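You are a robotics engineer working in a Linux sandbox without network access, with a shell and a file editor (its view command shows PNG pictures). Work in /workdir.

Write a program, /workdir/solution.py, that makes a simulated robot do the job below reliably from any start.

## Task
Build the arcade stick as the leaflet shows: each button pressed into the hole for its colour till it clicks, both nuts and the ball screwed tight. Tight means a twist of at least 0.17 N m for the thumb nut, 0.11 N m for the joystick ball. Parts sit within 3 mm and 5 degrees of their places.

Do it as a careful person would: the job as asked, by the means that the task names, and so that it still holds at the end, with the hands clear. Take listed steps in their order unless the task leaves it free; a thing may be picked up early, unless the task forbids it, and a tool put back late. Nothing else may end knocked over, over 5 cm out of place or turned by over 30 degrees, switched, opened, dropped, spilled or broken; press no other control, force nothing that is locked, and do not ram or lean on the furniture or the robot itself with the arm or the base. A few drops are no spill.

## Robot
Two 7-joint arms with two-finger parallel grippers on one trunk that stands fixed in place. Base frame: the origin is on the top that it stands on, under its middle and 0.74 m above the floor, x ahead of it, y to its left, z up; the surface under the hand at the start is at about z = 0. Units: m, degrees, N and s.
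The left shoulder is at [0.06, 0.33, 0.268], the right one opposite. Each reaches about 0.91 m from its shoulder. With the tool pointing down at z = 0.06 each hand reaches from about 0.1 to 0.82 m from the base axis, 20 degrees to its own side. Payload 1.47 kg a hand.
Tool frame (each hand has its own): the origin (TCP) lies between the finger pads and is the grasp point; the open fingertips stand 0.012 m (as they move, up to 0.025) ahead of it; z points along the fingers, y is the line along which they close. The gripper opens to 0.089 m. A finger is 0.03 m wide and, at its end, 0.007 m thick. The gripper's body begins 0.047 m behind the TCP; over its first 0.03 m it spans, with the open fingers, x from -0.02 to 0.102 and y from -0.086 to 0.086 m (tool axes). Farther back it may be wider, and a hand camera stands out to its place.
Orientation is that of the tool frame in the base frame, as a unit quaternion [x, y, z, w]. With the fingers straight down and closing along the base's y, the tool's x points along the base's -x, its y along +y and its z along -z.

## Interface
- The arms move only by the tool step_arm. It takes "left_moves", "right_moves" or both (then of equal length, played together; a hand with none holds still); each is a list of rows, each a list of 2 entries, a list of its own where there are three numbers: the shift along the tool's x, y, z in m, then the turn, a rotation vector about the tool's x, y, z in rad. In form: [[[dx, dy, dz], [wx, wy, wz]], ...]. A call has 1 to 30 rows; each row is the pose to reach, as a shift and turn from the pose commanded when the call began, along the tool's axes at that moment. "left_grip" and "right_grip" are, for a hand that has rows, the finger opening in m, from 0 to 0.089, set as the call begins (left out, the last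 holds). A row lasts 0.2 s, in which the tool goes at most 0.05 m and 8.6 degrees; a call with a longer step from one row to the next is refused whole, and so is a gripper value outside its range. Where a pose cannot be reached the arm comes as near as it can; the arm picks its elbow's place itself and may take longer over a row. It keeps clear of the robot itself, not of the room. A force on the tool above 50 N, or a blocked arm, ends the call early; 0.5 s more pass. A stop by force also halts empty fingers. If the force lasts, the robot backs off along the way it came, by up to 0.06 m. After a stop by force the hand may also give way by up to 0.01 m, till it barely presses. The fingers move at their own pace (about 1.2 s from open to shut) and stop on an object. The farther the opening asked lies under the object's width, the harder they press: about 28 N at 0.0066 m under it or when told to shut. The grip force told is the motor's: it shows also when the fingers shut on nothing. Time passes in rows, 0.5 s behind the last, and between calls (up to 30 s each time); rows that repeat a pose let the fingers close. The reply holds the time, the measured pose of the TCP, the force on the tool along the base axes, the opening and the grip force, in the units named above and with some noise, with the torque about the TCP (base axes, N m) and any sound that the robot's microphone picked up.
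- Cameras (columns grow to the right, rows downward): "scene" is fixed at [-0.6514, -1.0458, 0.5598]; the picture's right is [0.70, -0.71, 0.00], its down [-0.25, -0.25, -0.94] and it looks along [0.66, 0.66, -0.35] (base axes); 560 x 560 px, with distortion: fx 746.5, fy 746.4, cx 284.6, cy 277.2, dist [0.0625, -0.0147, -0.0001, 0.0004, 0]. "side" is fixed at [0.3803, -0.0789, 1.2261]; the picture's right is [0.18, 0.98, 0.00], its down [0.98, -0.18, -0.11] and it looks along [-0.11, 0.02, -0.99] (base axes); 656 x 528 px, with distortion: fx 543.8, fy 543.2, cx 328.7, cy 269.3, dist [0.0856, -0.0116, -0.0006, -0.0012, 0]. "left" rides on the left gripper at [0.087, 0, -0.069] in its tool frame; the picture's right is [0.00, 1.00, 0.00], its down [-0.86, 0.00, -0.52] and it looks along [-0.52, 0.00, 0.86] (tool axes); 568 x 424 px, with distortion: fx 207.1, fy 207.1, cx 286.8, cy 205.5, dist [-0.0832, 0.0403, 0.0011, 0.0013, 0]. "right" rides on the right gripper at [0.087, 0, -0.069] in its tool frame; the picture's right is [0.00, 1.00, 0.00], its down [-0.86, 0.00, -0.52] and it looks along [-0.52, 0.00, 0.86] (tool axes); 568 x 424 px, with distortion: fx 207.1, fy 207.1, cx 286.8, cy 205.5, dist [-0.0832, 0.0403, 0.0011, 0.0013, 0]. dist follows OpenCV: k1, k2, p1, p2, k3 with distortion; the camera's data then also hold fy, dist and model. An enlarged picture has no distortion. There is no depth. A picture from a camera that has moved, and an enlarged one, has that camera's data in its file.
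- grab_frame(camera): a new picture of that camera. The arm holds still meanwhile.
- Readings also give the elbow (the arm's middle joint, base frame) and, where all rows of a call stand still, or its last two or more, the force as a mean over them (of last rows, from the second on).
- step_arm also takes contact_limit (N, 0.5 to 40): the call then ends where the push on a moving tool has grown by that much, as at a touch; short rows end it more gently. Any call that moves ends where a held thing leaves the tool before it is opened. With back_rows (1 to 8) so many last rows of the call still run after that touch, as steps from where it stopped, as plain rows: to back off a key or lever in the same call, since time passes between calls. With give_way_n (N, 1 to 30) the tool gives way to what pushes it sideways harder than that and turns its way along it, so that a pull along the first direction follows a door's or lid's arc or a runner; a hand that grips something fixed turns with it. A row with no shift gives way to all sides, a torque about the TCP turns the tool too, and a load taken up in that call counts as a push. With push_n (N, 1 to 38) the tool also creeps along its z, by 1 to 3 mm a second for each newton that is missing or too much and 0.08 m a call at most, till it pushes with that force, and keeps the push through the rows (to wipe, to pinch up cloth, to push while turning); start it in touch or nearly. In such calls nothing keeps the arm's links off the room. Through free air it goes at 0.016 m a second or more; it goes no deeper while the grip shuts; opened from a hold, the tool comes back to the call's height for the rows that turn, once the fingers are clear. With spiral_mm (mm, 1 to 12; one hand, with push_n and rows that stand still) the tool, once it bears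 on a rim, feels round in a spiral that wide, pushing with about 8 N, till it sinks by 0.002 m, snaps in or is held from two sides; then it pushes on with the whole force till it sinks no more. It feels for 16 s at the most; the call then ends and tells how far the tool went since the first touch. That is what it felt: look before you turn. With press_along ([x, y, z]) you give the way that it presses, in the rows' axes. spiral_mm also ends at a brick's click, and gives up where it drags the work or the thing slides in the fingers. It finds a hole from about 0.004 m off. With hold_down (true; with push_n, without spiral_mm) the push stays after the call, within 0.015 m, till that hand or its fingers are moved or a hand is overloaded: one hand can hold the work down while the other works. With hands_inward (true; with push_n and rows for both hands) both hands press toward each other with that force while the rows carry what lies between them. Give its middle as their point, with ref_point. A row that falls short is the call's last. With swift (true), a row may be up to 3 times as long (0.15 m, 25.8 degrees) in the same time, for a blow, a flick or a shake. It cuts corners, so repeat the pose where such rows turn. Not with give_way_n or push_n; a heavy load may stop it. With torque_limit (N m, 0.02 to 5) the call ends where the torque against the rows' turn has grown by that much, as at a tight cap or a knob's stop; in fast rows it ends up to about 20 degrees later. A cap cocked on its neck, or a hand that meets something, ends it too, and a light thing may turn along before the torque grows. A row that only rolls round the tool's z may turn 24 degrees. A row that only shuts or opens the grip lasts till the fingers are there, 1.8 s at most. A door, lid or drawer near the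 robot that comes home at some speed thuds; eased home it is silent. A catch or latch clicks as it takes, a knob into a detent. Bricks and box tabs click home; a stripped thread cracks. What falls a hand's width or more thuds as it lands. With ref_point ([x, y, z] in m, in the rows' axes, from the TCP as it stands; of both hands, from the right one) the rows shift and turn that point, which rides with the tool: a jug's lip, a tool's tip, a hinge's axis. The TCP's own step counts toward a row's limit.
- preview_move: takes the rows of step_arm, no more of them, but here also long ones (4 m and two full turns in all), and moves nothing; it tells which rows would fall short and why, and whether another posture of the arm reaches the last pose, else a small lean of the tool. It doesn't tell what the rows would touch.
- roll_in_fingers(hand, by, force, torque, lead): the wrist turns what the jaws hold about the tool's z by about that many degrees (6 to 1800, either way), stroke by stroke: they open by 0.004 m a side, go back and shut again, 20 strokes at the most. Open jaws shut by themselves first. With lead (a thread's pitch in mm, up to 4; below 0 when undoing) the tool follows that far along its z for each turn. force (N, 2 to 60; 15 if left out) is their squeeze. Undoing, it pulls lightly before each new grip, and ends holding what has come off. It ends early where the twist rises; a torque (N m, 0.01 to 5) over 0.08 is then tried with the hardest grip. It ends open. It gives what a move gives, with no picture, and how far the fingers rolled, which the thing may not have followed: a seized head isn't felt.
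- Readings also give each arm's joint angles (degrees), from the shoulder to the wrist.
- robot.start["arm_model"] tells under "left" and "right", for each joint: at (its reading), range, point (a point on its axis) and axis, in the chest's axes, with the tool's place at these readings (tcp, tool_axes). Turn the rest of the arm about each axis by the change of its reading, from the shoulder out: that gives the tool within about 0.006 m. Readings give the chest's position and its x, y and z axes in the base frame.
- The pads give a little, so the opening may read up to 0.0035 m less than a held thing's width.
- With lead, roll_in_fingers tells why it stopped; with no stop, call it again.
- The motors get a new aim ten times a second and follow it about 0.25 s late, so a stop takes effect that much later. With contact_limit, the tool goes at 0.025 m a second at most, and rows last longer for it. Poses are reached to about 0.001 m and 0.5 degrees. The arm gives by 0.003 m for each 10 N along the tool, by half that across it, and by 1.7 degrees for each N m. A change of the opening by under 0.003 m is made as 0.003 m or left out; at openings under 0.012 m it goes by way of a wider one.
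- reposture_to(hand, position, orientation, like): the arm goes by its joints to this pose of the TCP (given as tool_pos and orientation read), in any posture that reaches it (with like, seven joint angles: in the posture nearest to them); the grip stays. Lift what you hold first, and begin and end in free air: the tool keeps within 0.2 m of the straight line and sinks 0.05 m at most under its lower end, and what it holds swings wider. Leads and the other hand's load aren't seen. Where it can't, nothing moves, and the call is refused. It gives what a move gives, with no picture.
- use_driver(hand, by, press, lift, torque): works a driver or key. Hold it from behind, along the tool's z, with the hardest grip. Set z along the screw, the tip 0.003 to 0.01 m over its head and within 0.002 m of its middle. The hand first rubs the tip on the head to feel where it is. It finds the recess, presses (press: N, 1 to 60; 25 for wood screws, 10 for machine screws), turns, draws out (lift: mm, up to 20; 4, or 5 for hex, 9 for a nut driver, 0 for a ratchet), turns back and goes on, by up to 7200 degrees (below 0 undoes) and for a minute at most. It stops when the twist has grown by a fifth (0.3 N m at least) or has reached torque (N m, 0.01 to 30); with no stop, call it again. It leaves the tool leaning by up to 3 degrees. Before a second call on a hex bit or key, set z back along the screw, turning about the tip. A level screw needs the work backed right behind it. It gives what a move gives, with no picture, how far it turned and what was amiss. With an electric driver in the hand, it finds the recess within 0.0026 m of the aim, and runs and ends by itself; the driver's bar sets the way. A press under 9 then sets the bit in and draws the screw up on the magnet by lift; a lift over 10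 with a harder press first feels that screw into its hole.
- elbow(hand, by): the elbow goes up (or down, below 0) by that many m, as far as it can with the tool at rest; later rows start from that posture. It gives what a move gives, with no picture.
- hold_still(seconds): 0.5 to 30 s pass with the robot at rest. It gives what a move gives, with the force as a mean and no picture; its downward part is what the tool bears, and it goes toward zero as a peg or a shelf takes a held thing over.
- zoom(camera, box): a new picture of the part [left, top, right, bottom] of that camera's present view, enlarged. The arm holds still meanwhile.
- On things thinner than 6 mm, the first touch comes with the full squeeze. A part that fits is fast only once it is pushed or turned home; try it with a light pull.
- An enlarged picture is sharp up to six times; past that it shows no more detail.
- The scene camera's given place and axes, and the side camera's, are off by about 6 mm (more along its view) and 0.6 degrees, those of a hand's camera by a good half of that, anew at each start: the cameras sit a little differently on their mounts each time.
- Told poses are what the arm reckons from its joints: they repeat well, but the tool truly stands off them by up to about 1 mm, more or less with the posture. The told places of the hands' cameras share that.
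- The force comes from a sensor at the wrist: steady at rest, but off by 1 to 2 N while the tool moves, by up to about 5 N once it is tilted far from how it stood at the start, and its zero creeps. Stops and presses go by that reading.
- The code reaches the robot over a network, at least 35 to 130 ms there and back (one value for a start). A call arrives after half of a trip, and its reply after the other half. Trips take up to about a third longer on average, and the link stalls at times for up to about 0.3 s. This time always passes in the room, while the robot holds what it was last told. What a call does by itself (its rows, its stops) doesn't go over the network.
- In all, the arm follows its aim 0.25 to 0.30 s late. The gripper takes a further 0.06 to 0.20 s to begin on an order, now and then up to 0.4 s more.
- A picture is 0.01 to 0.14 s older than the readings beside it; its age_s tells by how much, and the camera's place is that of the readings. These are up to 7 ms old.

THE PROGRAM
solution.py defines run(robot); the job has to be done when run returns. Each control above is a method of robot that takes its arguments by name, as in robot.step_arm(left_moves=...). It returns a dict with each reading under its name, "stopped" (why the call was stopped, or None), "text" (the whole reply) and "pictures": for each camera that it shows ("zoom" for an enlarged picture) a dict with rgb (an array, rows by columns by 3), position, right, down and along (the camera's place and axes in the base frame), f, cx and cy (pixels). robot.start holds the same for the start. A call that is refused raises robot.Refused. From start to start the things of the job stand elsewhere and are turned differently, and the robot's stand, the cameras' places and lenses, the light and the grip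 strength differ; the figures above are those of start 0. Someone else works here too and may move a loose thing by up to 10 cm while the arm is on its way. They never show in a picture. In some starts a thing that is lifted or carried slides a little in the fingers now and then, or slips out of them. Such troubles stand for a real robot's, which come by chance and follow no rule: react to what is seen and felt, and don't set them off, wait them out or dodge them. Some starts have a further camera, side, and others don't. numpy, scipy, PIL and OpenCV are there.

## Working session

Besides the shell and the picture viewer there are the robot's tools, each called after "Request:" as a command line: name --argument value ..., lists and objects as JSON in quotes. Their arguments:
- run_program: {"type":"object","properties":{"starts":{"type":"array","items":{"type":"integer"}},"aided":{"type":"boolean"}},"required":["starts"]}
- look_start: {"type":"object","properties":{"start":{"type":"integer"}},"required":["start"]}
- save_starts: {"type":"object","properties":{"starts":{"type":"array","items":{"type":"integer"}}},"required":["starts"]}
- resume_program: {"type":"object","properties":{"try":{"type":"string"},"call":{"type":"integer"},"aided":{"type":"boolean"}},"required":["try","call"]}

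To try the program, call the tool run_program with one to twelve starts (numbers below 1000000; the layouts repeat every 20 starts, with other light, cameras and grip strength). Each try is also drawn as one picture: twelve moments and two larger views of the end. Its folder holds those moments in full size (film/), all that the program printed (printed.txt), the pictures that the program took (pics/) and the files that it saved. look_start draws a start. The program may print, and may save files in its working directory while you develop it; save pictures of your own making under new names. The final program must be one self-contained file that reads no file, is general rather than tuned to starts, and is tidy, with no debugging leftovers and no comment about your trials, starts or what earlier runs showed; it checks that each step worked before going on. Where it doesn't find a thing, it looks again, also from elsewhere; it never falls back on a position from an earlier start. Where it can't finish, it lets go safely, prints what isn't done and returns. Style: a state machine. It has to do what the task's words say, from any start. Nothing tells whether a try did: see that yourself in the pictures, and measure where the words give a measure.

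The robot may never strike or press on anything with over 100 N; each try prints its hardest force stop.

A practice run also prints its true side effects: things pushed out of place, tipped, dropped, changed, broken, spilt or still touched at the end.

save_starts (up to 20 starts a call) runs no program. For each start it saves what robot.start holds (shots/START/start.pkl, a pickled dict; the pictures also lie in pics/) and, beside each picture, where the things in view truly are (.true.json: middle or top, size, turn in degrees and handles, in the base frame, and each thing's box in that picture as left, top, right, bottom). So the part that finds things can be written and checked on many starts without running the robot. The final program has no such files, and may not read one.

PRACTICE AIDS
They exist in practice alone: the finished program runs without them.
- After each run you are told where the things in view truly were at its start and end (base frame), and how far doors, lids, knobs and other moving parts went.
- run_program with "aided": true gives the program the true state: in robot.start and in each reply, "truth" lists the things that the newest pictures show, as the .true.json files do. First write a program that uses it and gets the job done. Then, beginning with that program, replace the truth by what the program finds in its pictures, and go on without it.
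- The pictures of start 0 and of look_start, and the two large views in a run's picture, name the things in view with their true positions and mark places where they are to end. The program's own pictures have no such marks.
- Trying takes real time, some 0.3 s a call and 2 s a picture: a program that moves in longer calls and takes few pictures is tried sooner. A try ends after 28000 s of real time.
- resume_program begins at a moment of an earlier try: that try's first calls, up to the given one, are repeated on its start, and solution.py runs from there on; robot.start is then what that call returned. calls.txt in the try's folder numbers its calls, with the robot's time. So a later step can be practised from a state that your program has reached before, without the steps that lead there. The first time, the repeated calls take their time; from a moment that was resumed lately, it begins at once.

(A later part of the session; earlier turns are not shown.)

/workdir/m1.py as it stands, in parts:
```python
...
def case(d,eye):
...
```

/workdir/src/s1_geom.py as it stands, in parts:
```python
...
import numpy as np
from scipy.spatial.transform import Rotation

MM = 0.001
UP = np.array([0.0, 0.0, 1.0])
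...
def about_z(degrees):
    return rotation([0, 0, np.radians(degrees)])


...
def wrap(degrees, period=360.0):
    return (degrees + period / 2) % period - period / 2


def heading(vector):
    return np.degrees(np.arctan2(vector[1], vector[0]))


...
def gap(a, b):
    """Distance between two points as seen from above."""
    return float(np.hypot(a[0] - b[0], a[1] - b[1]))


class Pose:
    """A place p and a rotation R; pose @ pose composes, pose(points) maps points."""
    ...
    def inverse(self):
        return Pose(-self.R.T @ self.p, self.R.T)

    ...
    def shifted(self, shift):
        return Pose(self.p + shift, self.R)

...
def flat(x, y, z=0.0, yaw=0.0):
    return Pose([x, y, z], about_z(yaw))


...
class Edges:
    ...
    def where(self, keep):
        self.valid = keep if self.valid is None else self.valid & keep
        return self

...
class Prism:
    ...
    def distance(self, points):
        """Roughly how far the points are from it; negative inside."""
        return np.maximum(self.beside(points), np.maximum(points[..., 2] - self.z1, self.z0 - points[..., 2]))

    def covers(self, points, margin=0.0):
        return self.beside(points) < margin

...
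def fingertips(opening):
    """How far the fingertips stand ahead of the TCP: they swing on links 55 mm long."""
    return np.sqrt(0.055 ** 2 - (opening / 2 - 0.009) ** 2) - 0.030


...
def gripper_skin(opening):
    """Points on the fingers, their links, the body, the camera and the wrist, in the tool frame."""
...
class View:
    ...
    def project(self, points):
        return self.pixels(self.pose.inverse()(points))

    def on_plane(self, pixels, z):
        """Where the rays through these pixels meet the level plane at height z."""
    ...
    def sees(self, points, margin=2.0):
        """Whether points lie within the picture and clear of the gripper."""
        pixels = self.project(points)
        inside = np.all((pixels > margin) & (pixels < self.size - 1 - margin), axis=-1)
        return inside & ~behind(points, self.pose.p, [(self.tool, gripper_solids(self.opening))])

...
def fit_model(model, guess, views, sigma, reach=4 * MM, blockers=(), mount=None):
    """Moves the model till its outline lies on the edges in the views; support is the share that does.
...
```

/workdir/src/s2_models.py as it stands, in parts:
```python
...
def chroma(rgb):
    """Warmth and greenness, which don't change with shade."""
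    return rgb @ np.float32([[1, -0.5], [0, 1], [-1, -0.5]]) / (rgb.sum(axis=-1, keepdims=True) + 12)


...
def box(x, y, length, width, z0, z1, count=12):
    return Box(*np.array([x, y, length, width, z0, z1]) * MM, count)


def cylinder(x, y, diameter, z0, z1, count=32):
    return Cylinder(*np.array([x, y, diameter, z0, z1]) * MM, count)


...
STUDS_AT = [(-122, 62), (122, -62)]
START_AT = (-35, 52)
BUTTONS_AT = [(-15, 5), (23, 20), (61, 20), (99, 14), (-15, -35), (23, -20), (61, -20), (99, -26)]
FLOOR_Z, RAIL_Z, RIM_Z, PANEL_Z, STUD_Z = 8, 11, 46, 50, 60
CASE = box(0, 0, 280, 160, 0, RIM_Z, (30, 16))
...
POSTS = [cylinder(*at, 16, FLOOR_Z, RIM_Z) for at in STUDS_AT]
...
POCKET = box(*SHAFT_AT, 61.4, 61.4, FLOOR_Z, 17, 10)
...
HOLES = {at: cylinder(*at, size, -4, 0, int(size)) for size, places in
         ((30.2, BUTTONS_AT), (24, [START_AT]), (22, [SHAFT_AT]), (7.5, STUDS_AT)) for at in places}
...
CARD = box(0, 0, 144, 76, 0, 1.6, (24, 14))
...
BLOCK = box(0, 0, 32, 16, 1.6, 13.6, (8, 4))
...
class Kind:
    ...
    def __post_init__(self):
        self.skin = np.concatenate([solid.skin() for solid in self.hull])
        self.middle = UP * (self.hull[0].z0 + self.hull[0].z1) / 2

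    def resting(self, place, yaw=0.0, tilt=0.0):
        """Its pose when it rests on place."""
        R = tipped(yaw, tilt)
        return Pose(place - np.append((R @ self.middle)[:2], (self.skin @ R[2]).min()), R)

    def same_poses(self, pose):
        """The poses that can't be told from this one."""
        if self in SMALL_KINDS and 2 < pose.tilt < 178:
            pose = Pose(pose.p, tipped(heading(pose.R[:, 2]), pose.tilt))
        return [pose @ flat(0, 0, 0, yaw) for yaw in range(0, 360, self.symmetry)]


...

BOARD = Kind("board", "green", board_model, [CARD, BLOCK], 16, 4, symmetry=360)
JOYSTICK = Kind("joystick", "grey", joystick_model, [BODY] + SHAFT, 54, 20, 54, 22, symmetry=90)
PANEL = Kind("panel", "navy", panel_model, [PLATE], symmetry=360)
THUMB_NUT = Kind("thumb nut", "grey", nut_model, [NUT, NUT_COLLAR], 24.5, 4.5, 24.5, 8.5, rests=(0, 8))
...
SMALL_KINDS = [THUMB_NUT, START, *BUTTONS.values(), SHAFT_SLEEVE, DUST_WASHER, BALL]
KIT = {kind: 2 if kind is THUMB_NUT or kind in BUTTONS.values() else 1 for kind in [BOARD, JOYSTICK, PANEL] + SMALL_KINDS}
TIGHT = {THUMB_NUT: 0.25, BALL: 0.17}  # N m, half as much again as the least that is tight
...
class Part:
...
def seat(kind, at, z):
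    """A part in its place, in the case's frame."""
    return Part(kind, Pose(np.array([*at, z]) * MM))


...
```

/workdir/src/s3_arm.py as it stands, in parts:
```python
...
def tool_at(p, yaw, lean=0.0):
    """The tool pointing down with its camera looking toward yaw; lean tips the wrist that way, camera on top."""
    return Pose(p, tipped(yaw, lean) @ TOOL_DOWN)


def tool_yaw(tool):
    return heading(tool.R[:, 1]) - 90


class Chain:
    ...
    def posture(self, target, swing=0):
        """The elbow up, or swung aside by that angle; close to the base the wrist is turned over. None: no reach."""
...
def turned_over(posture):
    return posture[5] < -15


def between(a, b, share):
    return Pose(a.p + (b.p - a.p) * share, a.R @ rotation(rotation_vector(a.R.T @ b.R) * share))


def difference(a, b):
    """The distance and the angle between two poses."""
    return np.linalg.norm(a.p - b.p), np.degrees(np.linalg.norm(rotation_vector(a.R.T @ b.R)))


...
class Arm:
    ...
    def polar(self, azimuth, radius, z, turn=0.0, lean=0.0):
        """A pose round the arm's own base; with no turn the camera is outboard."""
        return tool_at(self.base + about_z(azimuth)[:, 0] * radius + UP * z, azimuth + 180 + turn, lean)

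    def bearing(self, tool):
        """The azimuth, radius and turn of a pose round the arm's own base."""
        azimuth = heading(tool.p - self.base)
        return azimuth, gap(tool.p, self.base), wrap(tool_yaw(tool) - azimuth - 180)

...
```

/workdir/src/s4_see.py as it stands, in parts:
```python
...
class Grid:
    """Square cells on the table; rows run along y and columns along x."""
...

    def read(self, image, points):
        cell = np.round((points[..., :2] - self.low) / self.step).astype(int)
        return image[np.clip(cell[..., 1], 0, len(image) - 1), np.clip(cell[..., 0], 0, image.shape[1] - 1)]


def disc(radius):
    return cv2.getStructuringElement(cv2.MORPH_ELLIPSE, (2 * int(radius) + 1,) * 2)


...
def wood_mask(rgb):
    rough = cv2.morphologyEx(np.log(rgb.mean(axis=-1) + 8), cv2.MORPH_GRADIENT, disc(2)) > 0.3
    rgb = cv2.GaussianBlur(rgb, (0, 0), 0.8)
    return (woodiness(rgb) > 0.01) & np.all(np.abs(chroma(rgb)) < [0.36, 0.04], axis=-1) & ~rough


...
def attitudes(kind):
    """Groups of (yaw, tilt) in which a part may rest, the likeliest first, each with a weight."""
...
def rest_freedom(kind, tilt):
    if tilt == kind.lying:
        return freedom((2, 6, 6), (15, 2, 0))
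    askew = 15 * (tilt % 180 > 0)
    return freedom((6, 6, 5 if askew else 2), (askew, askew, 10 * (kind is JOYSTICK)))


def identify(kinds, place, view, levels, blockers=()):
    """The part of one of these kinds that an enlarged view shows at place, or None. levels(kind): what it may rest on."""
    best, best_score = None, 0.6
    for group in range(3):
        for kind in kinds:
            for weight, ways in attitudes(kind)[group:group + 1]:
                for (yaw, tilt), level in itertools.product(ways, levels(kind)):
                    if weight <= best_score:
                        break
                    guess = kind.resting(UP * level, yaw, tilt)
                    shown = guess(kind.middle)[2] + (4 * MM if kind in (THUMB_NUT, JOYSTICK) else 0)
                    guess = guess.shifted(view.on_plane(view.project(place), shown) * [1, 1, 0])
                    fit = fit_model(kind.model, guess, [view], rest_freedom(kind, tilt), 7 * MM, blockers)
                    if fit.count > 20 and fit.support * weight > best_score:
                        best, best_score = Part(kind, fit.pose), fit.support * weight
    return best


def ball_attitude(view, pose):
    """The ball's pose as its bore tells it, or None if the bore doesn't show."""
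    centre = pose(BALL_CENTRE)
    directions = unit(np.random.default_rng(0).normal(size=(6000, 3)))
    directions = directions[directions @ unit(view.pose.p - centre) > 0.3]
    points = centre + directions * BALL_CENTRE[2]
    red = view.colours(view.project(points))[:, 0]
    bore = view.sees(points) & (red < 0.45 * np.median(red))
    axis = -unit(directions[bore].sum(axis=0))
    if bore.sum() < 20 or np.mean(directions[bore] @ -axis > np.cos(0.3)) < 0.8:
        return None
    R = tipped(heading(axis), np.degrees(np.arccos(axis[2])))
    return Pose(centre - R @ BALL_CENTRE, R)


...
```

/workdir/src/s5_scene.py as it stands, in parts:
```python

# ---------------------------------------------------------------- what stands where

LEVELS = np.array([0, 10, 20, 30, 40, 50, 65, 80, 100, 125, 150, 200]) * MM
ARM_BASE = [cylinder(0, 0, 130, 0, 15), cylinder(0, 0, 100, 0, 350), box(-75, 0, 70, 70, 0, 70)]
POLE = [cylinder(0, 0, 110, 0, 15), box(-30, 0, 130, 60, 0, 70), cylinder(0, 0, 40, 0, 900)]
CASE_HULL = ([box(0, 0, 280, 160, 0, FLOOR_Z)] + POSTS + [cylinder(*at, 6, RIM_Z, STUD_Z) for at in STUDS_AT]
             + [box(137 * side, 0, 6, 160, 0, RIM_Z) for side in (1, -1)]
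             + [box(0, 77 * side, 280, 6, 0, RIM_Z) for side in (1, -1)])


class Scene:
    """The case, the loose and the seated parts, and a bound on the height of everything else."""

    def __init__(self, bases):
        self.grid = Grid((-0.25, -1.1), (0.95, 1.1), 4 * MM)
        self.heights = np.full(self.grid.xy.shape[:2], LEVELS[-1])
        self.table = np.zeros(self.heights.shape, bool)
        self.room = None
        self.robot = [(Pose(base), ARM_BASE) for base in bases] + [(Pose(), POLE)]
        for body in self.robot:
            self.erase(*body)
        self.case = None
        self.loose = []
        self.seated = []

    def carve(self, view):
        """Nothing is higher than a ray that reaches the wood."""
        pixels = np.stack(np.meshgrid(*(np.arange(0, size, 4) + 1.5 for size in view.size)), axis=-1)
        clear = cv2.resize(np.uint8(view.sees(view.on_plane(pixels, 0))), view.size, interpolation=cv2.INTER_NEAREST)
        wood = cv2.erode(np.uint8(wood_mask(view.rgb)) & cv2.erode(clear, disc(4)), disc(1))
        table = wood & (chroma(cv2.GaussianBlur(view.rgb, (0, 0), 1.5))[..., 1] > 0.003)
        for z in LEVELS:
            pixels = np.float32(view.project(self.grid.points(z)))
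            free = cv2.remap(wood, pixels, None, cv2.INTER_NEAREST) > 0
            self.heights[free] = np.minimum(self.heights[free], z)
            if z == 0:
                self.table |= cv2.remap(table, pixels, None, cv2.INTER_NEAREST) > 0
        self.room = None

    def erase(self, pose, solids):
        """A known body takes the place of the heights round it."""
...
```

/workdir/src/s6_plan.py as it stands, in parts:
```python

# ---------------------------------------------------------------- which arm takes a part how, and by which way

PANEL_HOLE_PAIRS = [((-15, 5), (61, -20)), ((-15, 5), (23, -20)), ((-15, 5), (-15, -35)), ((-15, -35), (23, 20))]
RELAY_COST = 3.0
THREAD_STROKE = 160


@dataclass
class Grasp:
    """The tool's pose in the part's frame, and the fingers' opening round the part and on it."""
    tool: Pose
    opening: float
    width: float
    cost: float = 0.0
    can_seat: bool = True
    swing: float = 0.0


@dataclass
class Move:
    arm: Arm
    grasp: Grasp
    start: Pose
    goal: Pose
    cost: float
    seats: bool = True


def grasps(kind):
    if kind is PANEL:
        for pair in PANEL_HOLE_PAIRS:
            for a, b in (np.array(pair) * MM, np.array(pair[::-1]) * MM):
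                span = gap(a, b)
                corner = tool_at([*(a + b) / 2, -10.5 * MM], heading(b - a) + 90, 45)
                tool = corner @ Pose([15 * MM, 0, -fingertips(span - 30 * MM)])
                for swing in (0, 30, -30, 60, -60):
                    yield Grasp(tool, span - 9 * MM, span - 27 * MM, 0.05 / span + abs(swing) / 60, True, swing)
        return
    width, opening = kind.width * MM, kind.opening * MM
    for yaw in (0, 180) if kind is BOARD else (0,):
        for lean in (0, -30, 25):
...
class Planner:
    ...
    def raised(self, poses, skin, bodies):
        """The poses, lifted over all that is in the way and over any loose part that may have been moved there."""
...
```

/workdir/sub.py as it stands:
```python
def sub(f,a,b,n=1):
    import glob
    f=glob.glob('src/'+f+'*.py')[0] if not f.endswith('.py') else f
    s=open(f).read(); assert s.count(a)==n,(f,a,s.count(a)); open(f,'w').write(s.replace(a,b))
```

```bash
cd /workdir && python3 - <<'EOF'
from sub import sub
sub('s1','''    return float(np.hypot(a[0] - b[0], a[1] - b[1]))''','''    return np.linalg.norm(np.asarray(a)[..., :2] - np.asarray(b)[..., :2], axis=-1)''')
sub('s1','from scipy.spatial.transform import Rotation\n','from scipy.ndimage import maximum_filter1d, uniform_filter1d\nfrom scipy.sparse import csgraph, csr_matrix\nfrom scipy.spatial.transform import Rotation\n')
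sub('s2','''        self.middle = UP * (self.hull[0].z0 + self.hull[0].z1) / 2
''','''        self.middle = UP * (self.hull[0].z0 + self.hull[0].z1) / 2
        self.radius = gap(self.skin, self.middle).max()
''')
sub('s2','[CARD, BLOCK], 16, 4, symmetry=360)','[CARD, BLOCK], 16, 4, 16, 9, symmetry=360)')
sub('s4','''    def read(self, image, points):
        cell = np.round((points[..., :2] - self.low) / self.step).astype(int)
        return image[np.clip(cell[..., 1], 0, len(image) - 1), np.clip(cell[..., 0], 0, image.shape[1] - 1)]
''','''    def cells(self, points):
        """The column and row under each point."""
        return np.int32(np.clip(np.round((points[..., :2] - self.low) / self.step), 0, np.array(self.xy.shape[1::-1]) - 1))

    def read(self, image, points):
        cells = self.cells(points)
        return image[cells[..., 1], cells[..., 0]]

    def paint(self, image, points, value, margin=0.0):
        """Sets the cells under the hull of the points, and a margin round it."""
        hull = cv2.convexHull(self.cells(points))
        cv2.fillConvexPoly(image, hull, float(value))
        cv2.polylines(image, [hull], True, float(value), 1 + int(2 * margin / self.step))

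    def cheapest_way(self, cost, start, end):
        """The places along the way between two points that has the least sum of cost."""
        index = np.arange(cost.size).reshape(cost.shape)
        links = [(index[:, 1:], index[:, :-1], 1.0), (index[1:], index[:-1], 1.0),
                 (index[1:, 1:], index[:-1, :-1], 1.41), (index[1:, :-1], index[:-1, 1:], 1.41)]
        graph = sum(csr_matrix(((cost.flat[a] + cost.flat[b]).ravel() * length, (a.ravel(), b.ravel())), (cost.size,) * 2)
                    for a, b, length in links)
        onward = csgraph.dijkstra(graph, False, self.read(index, end), return_predecessors=True)[1]
        way = [self.read(index, start)]
        while onward[way[-1]] >= 0:
            way.append(onward[way[-1]])
        return self.xy.reshape(-1, 2)[way]
''')
s=open('src/s4_see.py').read()
a=s.index('def identify('); b=s.index('def ball_attitude')
s=s[:a]+'''def identify(view, places, levels, lost, blockers=()):
    """The part that an enlarged view shows at one of the places, or None.

    levels holds the kinds that it may be, with the heights that they may rest on. Only the lost kind may have toppled."""
    best, best_score = None, 0.6
    for group, kind in itertools.product(range(3), levels):
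        for weight, ways in attitudes(kind)[group:group + 1] if group == 0 or kind is lost else []:
            for (yaw, tilt), level, place in itertools.product(ways, levels[kind], places):
                if weight <= best_score:
                    break
                guess = kind.resting(UP * level * MM, yaw, tilt)
                shown = guess(kind.middle)[2] + (4 * MM if kind in (THUMB_NUT, JOYSTICK) else 0)
                guess = guess.shifted(view.on_plane(view.project(place), shown) * [1, 1, 0])
                fit = fit_model(kind.model, guess, [view], rest_freedom(kind, tilt), 7 * MM, blockers)
                if fit.count > 20 and fit.support * weight > best_score:
                    best, best_score = Part(kind, fit.pose), fit.support * weight
    return best


'''+s[b:]
open('src/s4_see.py','w').write(s)

open('src/s5_scene.py','w').write('''

# ---------------------------------------------------------------- what stands where

LEVELS = np.array([0, 10, 20, 30, 40, 50, 65, 80, 100, 125, 150, 200]) * MM
STAND_Z = 30 * MM  # the wooden stands of the parts are lower than this
ARM_BASE = [cylinder(0, 0, 130, 0, 15), cylinder(0, 0, 100, 0, 350), box(-75, 0, 70, 70, 0, 70)]
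POLE = [cylinder(0, 0, 110, 0, 15), box(-30, 0, 130, 60, 0, 70), cylinder(0, 0, 40, 0, 900)]
CASE_HULL = ([box(0, 0, 280, 160, 0, FLOOR_Z)] + POSTS + [cylinder(*at, 6, RIM_Z, STUD_Z) for at in STUDS_AT]
             + [box(137 * side, 0, 6, 160, 0, RIM_Z) for side in (1, -1)]
             + [box(0, 77 * side, 280, 6, 0, RIM_Z) for side in (1, -1)]
             + [POCKET] + [cylinder(x, 28, 5, FLOOR_Z, 20.5) for x in (-22, 102)])


class Scene:
    """The case, the loose and the seated parts, and bounds on the height of everything else."""

    def __init__(self, bases):
        self.grid = Grid((-0.25, -1.1), (0.95, 1.1), 4 * MM)
        self.heights = np.full(self.grid.xy.shape[:2], LEVELS[-1])  # of what isn't wood
        self.ground = np.full(self.heights.shape, STAND_Z)  # of wood other than the table
        self.room = None
        self.robot = [(Pose(base), ARM_BASE) for base in bases] + [(Pose(), POLE)]
        for body in self.robot:
            self.erase(*body)
        self.case = None
        self.loose = []
        self.seated = []

    @property
    def covered(self):
        return any(part.kind is PANEL for part in self.seated)

    def lacks(self, kind):
        return sum(part.kind is kind for part in self.loose + self.seated) < KIT[kind]

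    def over_case(self, point):
        return CASE.covers(self.case.inverse()(point))

    def carve(self, view):
        """Nothing is higher than a ray that reaches the wood, and no stand higher than one that reaches the table."""
        pixels = np.stack(np.meshgrid(*(np.arange(0, size, 4) + 1.5 for size in view.size)), axis=-1)
        clear = cv2.resize(np.uint8(view.sees(view.on_plane(pixels, 0))), view.size, interpolation=cv2.INTER_NEAREST)
        wood = cv2.erode(np.uint8(wood_mask(view.rgb)) & cv2.erode(clear, disc(4)), disc(1))
        table = wood & (chroma(cv2.GaussianBlur(view.rgb, (0, 0), 1.5))[..., 1] > 0.003)
        for z in LEVELS:
            pixels = np.float32(view.project(self.grid.points(z)))
            for bound, mask in ((self.heights, wood), (self.ground, table)):
                free = cv2.remap(mask, pixels, None, cv2.INTER_NEAREST) > 0
                bound[free] = np.minimum(bound[free], z)
        self.room = None

    def erase(self, pose, solids):
        """A known body takes the place of the heights round it."""
        points = pose(np.concatenate([solid.skin() for solid in solids]))
        self.grid.paint(self.heights, points, 0, 20 * MM)
        if points[:, 2].min() < 4 * MM and len(solids) != len(BOARD.hull) or points[:, 2].max() < 0:
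            self.grid.paint(self.ground, points, 0, 12 * MM)
        self.room = None

    def add(self, part):
        middle = part.pose(part.kind.middle)
        self.loose = [other for other in self.loose if other.kind.radius > 2 * part.kind.radius
                      or gap(other.pose(other.kind.middle), middle) > 15 * MM] + [part]
        self.erase(*part.body)

    def assembly(self):
        """The bodies of the case and of the parts in their seats."""
        return [(self.case, CASE_HULL)] + [(self.case @ part.pose, part.kind.hull) for part in self.seated]

    def bodies(self, but=None):
        return self.robot + self.assembly() + [part.body for part in self.loose if part is not but]

    def clearance(self, points, bodies):
        """How far each set of points, along the last but one axis, is from the bodies and from unknown things."""
        if self.room is None:
            self.room = np.dstack([cv2.distanceTransform(np.uint8(self.heights < z), cv2.DIST_L2, 3)
                                   for z in LEVELS[1:]]) * self.grid.step
        unknown = np.maximum(self.grid.read(self.room, points), points[..., 2:] - LEVELS[1:]).min(axis=-1)
        known = np.full(unknown.shape, 0.1)
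        for pose, solids in bodies:
            near = gap(points, pose.p) < 0.22
            local = pose.inverse()(points[near])
            for solid in solids:
                known[near] = np.minimum(known[near], solid.distance(local))
        return known.min(axis=-1), unknown.min(axis=-1)

    def tops(self, but=None):
        """The height of what stands on each cell; an empty hole in the panel counts as a deep pit."""
        tops = np.zeros(self.heights.shape)
        skins = [pose(solid.skin()) for pose, solids in self.bodies(but) for solid in solids]
        for points in sorted(skins, key=lambda points: points[:, 2].max()):
            self.grid.paint(tops, points, points[:, 2].max())
        tops = np.maximum(tops, np.maximum(self.heights, self.ground))
        for at in [START_AT] + BUTTONS_AT if self.covered else []:
            if self.grid.read(tops, self.case(np.array([*at, 0]) * MM)) < (PANEL_Z + 4) * MM:
                self.grid.paint(tops, self.case(HOLES[at].skin()), -0.05)
        return tops

    def free_places(self, radius, but):
        """Places on the bare table with that much room round them, and how much more they have."""
        room = cv2.distanceTransform(np.uint8(self.tops(but) == 0), cv2.DIST_L2, 3)[::5, ::5] * self.grid.step - radius
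        return self.grid.points()[::5, ::5][room > 0], room[room > 0]
''')
sub('s5','''        if points[:, 2].min() < 4 * MM and len(solids) != len(BOARD.hull) or points[:, 2].max() < 0:''','''        if points[:, 2].min() < 4 * MM and solids is not BOARD.hull:''')

open('src/s6_plan.py','w').write('''

# ---------------------------------------------------------------- which arm takes a part how, and by which way

PANEL_HOLE_PAIRS = [((-15, 5), (61, -20)), ((-15, 5), (23, -20)), ((-15, 5), (-15, -35)), ((-15, -35), (23, 20))]
LEANS = (0, -30, 25, 60)  # from the camera nearly on the table to the gripper's back nearly on it
RELAY_COST = 3.0
THREAD_STROKE = 160


@dataclass
class Grasp:
    """The tool's pose in the part's frame, and the fingers' opening round the part and on it."""
    tool: Pose
    opening: float
    width: float
    cost: float = 0.0
    can_seat: bool = True
    swing: float = 0.0


@dataclass
class Move:
    arm: Arm
    grasp: Grasp
    start: Pose
    goal: Pose
    cost: float
    seats: bool = True


def pinch(frame, width, cost=0.0, can_seat=True):
    """The grasp that has the middle between the fingertips at frame."""
    return Grasp(frame @ Pose([0, 0, -fingertips(width)]), width + 20 * MM, width, cost, can_seat)


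def panel_grasps(pose):
    """The leaning fingers dip a corner each into two holes."""
    depth = min(10.5 * MM, pose.p[2] + 2 * MM)
    for pair in PANEL_HOLE_PAIRS:
        for a, b in (np.array(pair) * MM, np.array(pair[::-1]) * MM):
            span = gap(a, b)
            tool = tool_at([*(a + b) / 2, -depth], heading(b - a) + 90, 45) @ Pose([15 * MM, 0, -fingertips(span - 30 * MM)])
            for swing in (0, 30, -30, 60, -60):
                yield Grasp(tool, span - 9 * MM, span - 27 * MM, 0.05 / span + abs(swing) / 60, True, swing)


def leaning_grasps(part, yaw):
    """The fingers take the part's waist with their lower corner, which stays off what the part rests on."""
    kind = part.kind
    tilt = part.pose.tilt if kind is not BOARD and part.pose.tilt > 2 else 0
    support = part.pose(UP * CARD.z1)[2] if kind is BOARD else part.skin[:, 2].min()
    depth = part.pose(UP * kind.waist * MM)[2] - support - 1.5 * MM
    from_tip = np.clip(0.45 * depth, 3.5 * MM, 7 * MM)
    for lean, side in itertools.product(LEANS, (1, -1) if 0 < tilt < 178 else (1,)):
        sine, cosine = abs(np.sin(np.radians(lean))), np.cos(np.radians(lean))
        from_edge = min(15 * MM, (depth - from_tip * cosine) / max(sine, 1e-6))
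        if from_edge > 3 * MM and (lean or tilt):
            frame = tool_at(UP * kind.waist * MM, yaw, lean - side * tilt) @ Pose([np.sign(lean) * (15 * MM - from_edge), 0, from_tip])
            yield pinch(frame, kind.girth * MM, 0.5 + abs(lean) / 100, False)


def grasps(part):
    kind = part.kind
    if kind is PANEL:
        yield from panel_grasps(part.pose)
        return
    for yaw in (0, 180) if kind is BOARD else (0,):
        yield pinch(tool_at(UP * kind.tips * MM, yaw), kind.width * MM)
        yield from leaning_grasps(part, yaw)
    for yaw in (90, 270) if kind is BOARD else ():
        yield pinch(tool_at(UP * kind.tips * MM, yaw), 2 * BLOCK.half[0], 0.5)
    if kind in SMALL_KINDS and 60 < part.pose.tilt < 120:
        length = kind.skin[:, 2].max()
        for side in (1, -1):
            by_its_ends = Pose([5 * MM, 0, length / 2], np.array([[0, side, 0], [0, 0, side], [1, 0, 0]]).T)
            yield pinch(by_its_ends, length, 1.0, False)


def release_opening(kind, grasp):
    """Just wide enough to let go."""
    return grasp.opening - 3 * MM if kind is PANEL else grasp.width + (12 if kind in (BOARD, JOYSTICK) else 7) * MM


def ramp(value, scale):
    return np.maximum(0.0, value / scale) ** 2


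class Planner:
    """Chooses the arm, the grasp and the place to bring a part to."""

    def __init__(self, arms, scene):
        self.arms, self.scene = arms, scene
        self.failed = []

    def other(self, arm):
        return next(other for other in self.arms if other is not arm)

    def distance_cost(self, arm, point):
        radius, apart = gap(point, arm.base), gap(point, self.other(arm).base)
        return ramp(0.22 - radius, 0.05) + ramp(0.125 - radius, 0.004) + ramp(radius - 0.55, 0.06) + ramp(0.26 - apart, 0.035)

    def strain(self, arm, tool, swing):
        """How awkward a pose is for an arm."""
        cost = self.distance_cost(arm, tool([0, 0, -0.2]))
        q = None if cost > 12 else arm.chain.posture(tool, swing)
        if q is None:
            return np.inf
        tried = [difference(tool, pose) for who, pose in self.failed if who is arm]
        return (cost + turned_over(q) + (q[6] / 150) ** 4 + ramp(abs(q[4]) - 70, 60) * (not turned_over(q))
                + sum(4.0 for distance, angle in tried if distance < 25 * MM and angle < 20))

    def best_pose(self, arm, grasp, poses, bodies, slack=0.5 * MM, turn=None):
        """The cost and the best of these poses of a part.

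        The fingers may reach a few times slack below the table, and turn is the hand's wanted turn."""
        tools = [pose @ grasp.tool for pose in poses]
        skin = gripper_skin(grasp.opening)
        points = np.array([tool(skin) for tool in tools])
        costs = ramp(-points[..., 2].min(axis=1), slack)
        costs[costs > 6] = np.inf
        known, unknown = self.scene.clearance(points[costs < np.inf], bodies)
        costs[costs < np.inf] += 4 * np.exp(-known / (3 * MM)) + 4 * np.exp(-unknown / (12 * MM))
        costs += ramp(np.array([abs(tool.R[2, 1]) for tool in tools]) - 0.2, 0.15)
        if turn is not None:
            costs += [((arm.bearing(tool)[2] - turn) / 20) ** 2 for tool in tools]
        best = (np.inf, poses[0])
        for k in np.argsort(costs):
            if costs[k] < best[0]:
                best = min(best, (costs[k] + self.strain(arm, tools[k], grasp.swing), poses[k]), key=lambda entry: entry[0])
        return best

    def moves(self, arm, part, goals, seats):
        """The ways of bringing a part to one of the goals in one grip."""
        kind, bodies = part.kind, self.scene.bodies(but=part)
        for grasp in grasps(part):
            if seats and not grasp.can_seat:
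                continue
            first, start = self.best_pose(arm, grasp, kind.same_poses(part.pose), bodies)
            if first < np.inf:
                slim = replace(grasp, opening=release_opening(kind, grasp))
                turn = THREAD_STROKE / 2 if seats and kind in TIGHT else None
                second, end = self.best_pose(arm, slim, goals, bodies, 5 * MM, turn)
                if second < np.inf and (kind is not PANEL or self.same_posture(arm, grasp, start, end)):
                    yield Move(arm, grasp, start, end, first + second + grasp.cost, seats)

    @staticmethod
    def same_posture(arm, grasp, start, end):
        """Whether the wrist needn't turn over between the two."""
        a, b = (arm.chain.posture(pose @ grasp.tool, grasp.swing) for pose in (start, end))
        return abs(a[2] - b[2]) < 20 and abs(a[4] - b[4]) < 130 and abs(a[6] - b[6]) < 170

    def rest_for(self, part, arm, then):
        """A free place where arm can put the part down and then can take it up; a toppled part needs more room."""
        places, room = self.scene.free_places(part.kind.radius + 20 * MM, part)
        toppled = part.pose.tilt > 45
        costs = (self.distance_cost(arm, places) + self.distance_cost(then, places) + gap(places, part.pose.p)
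                 + gap(places, self.scene.case.p) + ramp(0.05 + 0.04 * toppled - room, 0.03)
                 + toppled * ramp(0.36 - gap(places, arm.base), 0.05))
        return flat(*places[np.argmin(costs)], self.scene.case.yaw) if len(places) else None

    def rest_near(self, part, arm, grasp):
        """A free place and turn for putting down a part that is in the hand."""
        rest = self.rest_for(part, arm, arm)
        cost, pose = (np.inf, None) if rest is None else self.best_pose(
            arm, grasp, part.kind.same_poses(rest), self.scene.bodies(), 5 * MM)
        return pose if cost < np.inf else part.pose

    def relays(self, part, seat):
        """Moves that put the part down again: within better reach, upright, or on its side on the way to that."""
        kind = part.kind
        then = min(self.arms, key=lambda arm: self.distance_cost(arm, seat.p))
        for arm in self.arms:
            rest = self.rest_for(part, arm, then)
            if rest is None:
                continue
            moved = Part(kind, rest)
            onward = min((move.cost for move in self.moves(then, moved, kind.same_poses(seat), True)), default=np.inf)
            choices = [(RELAY_COST, kind.same_poses(rest))]
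            if part.pose.tilt > 45:
                across = heading(rest.p - arm.base) + np.array([90, -90])
                choices.append((5 * RELAY_COST, [kind.resting(rest.p, yaw, 90) @ flat(0, 0, 0, spin)
                                                 for yaw in across for spin in (0, 180)]))
            for extra, goals in choices:
                for move in self.moves(arm, part, goals, False):
                    yield replace(move, cost=move.cost + extra + onward)

    def plan(self, part, seat):
        """The best next move for a part on its way to its seat."""
        options = [move for arm in self.arms for move in self.moves(arm, part, part.kind.same_poses(seat), True)]
        if part.kind is not PANEL and min((move.cost for move in options), default=np.inf) > RELAY_COST:
            options += self.relays(part, seat)
        return min((move for move in options if move.cost < np.inf), key=lambda move: move.cost, default=None)


class Router:
    """Finds ways for the hand. They are made of knots: azimuth and radius round the arm's base, and share of the turn."""

    def __init__(self, planner):
        self.planner, self.scene, self.grid = planner, planner.scene, planner.scene.grid

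    def routes(self, arm, end, load=None):
        """Lists of poses from the arm's aim to end, the best first. load is a held part and the tool's pose in its frame.

        A held part stays low and off holes and other parts, so that it comes to no harm if it falls."""
        part, grip = load or (None, None)
        skin, tops = gripper_skin(arm.width), self.scene.tops(but=part)
        ways = [self.ring_way(arm, end, 0.0, 1.0), self.ring_way(arm, end, 0.26, 0.40)]
        if part is None:
            tops = np.maximum(tops, max((other.skin[:, 2].max() for other in self.scene.loose), default=0.0)) + 7 * MM
        else:
            skin = np.concatenate([skin, grip.inverse()(part.kind.skin)])
            ways += [self.safe_way(arm, end, part.kind.radius, tops)] * (part.kind is not PANEL)
        tops = cv2.dilate(np.where(tops > 0.3, 0.07, tops), disc(3)) + 5 * MM
        paths = [self.lifted(self.sweep(arm, end, knots), skin, tops, part is None) + [end] for knots in ways]
        peaks = [max(pose.p[2] for pose in path) for path in paths]
        return paths[2:] + (paths[:2] if peaks[0] < peaks[1] + 30 * MM else paths[1::-1])

    @staticmethod
    def ring_way(arm, end, inner, outer):
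        """In or out to a ring between these radii, round it, and on to end."""
        (azimuth0, radius0, _), (azimuth1, radius1, _) = arm.bearing(arm.aim), arm.bearing(end)
        ring0, ring1 = np.clip([radius0, radius1], inner, outer)
        return np.array([[azimuth0, radius0, 0], [azimuth0, ring0, 0], [azimuth1, ring1, 1], [azimuth1, radius1, 1]])

    def safe_way(self, arm, end, radius, tops):
        """The way along which a part of that radius would fall least far."""
        cover = disc((radius + 18 * MM) / self.grid.step)
        needed = np.maximum(cv2.dilate(tops, cover), cv2.dilate(tops, disc(0.11 / self.grid.step)) - 0.08)
        fall = needed - cv2.erode(tops, cover)
        cost = 1 + fall / (6 * MM) + 5 * np.minimum(self.planner.distance_cost(arm, self.grid.xy), 100)
        places = uniform_filter1d(self.grid.cheapest_way(cost, arm.aim.p, end.p), 5, axis=0, mode="nearest")
        places = np.vstack([arm.aim.p[:2], places[4:-3:4], end.p[:2]]) - arm.base[:2]
        return np.column_stack([heading(places.T), gap(places, [0, 0]), np.linspace(0, 1, len(places))])

    @staticmethod
    def sweep(arm, end, knots):
        """Poses at short steps along the knots; a tool that leans far turns the short way."""
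        start = arm.aim
        (azimuth0, _, turn0), (azimuth1, _, turn1) = arm.bearing(start), arm.bearing(end)
        if start.R[2, 2] > -0.8:
            turn1 = turn0 + azimuth0 - azimuth1 + wrap(tool_yaw(end) - tool_yaw(start))
        leans = [Pose(R=about_z(-tool_yaw(pose)) @ pose.R) for pose in (start, end)]
        turning = abs(turn1 - turn0) + difference(*leans)[1]
        poses = [start]
        for a, b in zip(knots, knots[1:]):
            swing, stretch, share = np.abs(b - a)
            count = int(np.ceil(max(np.hypot(np.radians(swing) * max(a[1], b[1]), stretch) / 0.024, (swing + share * turning) / 8)))
            for azimuth, radius, share in np.linspace(a, b, count + 1)[1:]:
                place = arm.polar(azimuth, radius, start.p[2] + (end.p[2] - start.p[2]) * share).p
                poses.append(Pose(place, about_z(azimuth + 180 + turn0 + (turn1 - turn0) * share) @ between(*leans, share).R))
        return poses

    def lifted(self, poses, skin, tops, no_lower):
        """The poses, each at the height at which these points of the hand clear the tops."""
        points = np.array([pose(skin) for pose in poses])
        heights = np.array([pose.p[2] for pose in poses])
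        needed = maximum_filter1d(heights + (self.grid.read(tops, points) - points[..., 2]).max(axis=1), 3)
        needed = np.maximum(needed, heights) if no_lower else needed
        return [pose.raised(height - pose.p[2]) for pose, height in zip(poses, needed)]
''')
EOF
```

```text
(no output)
```

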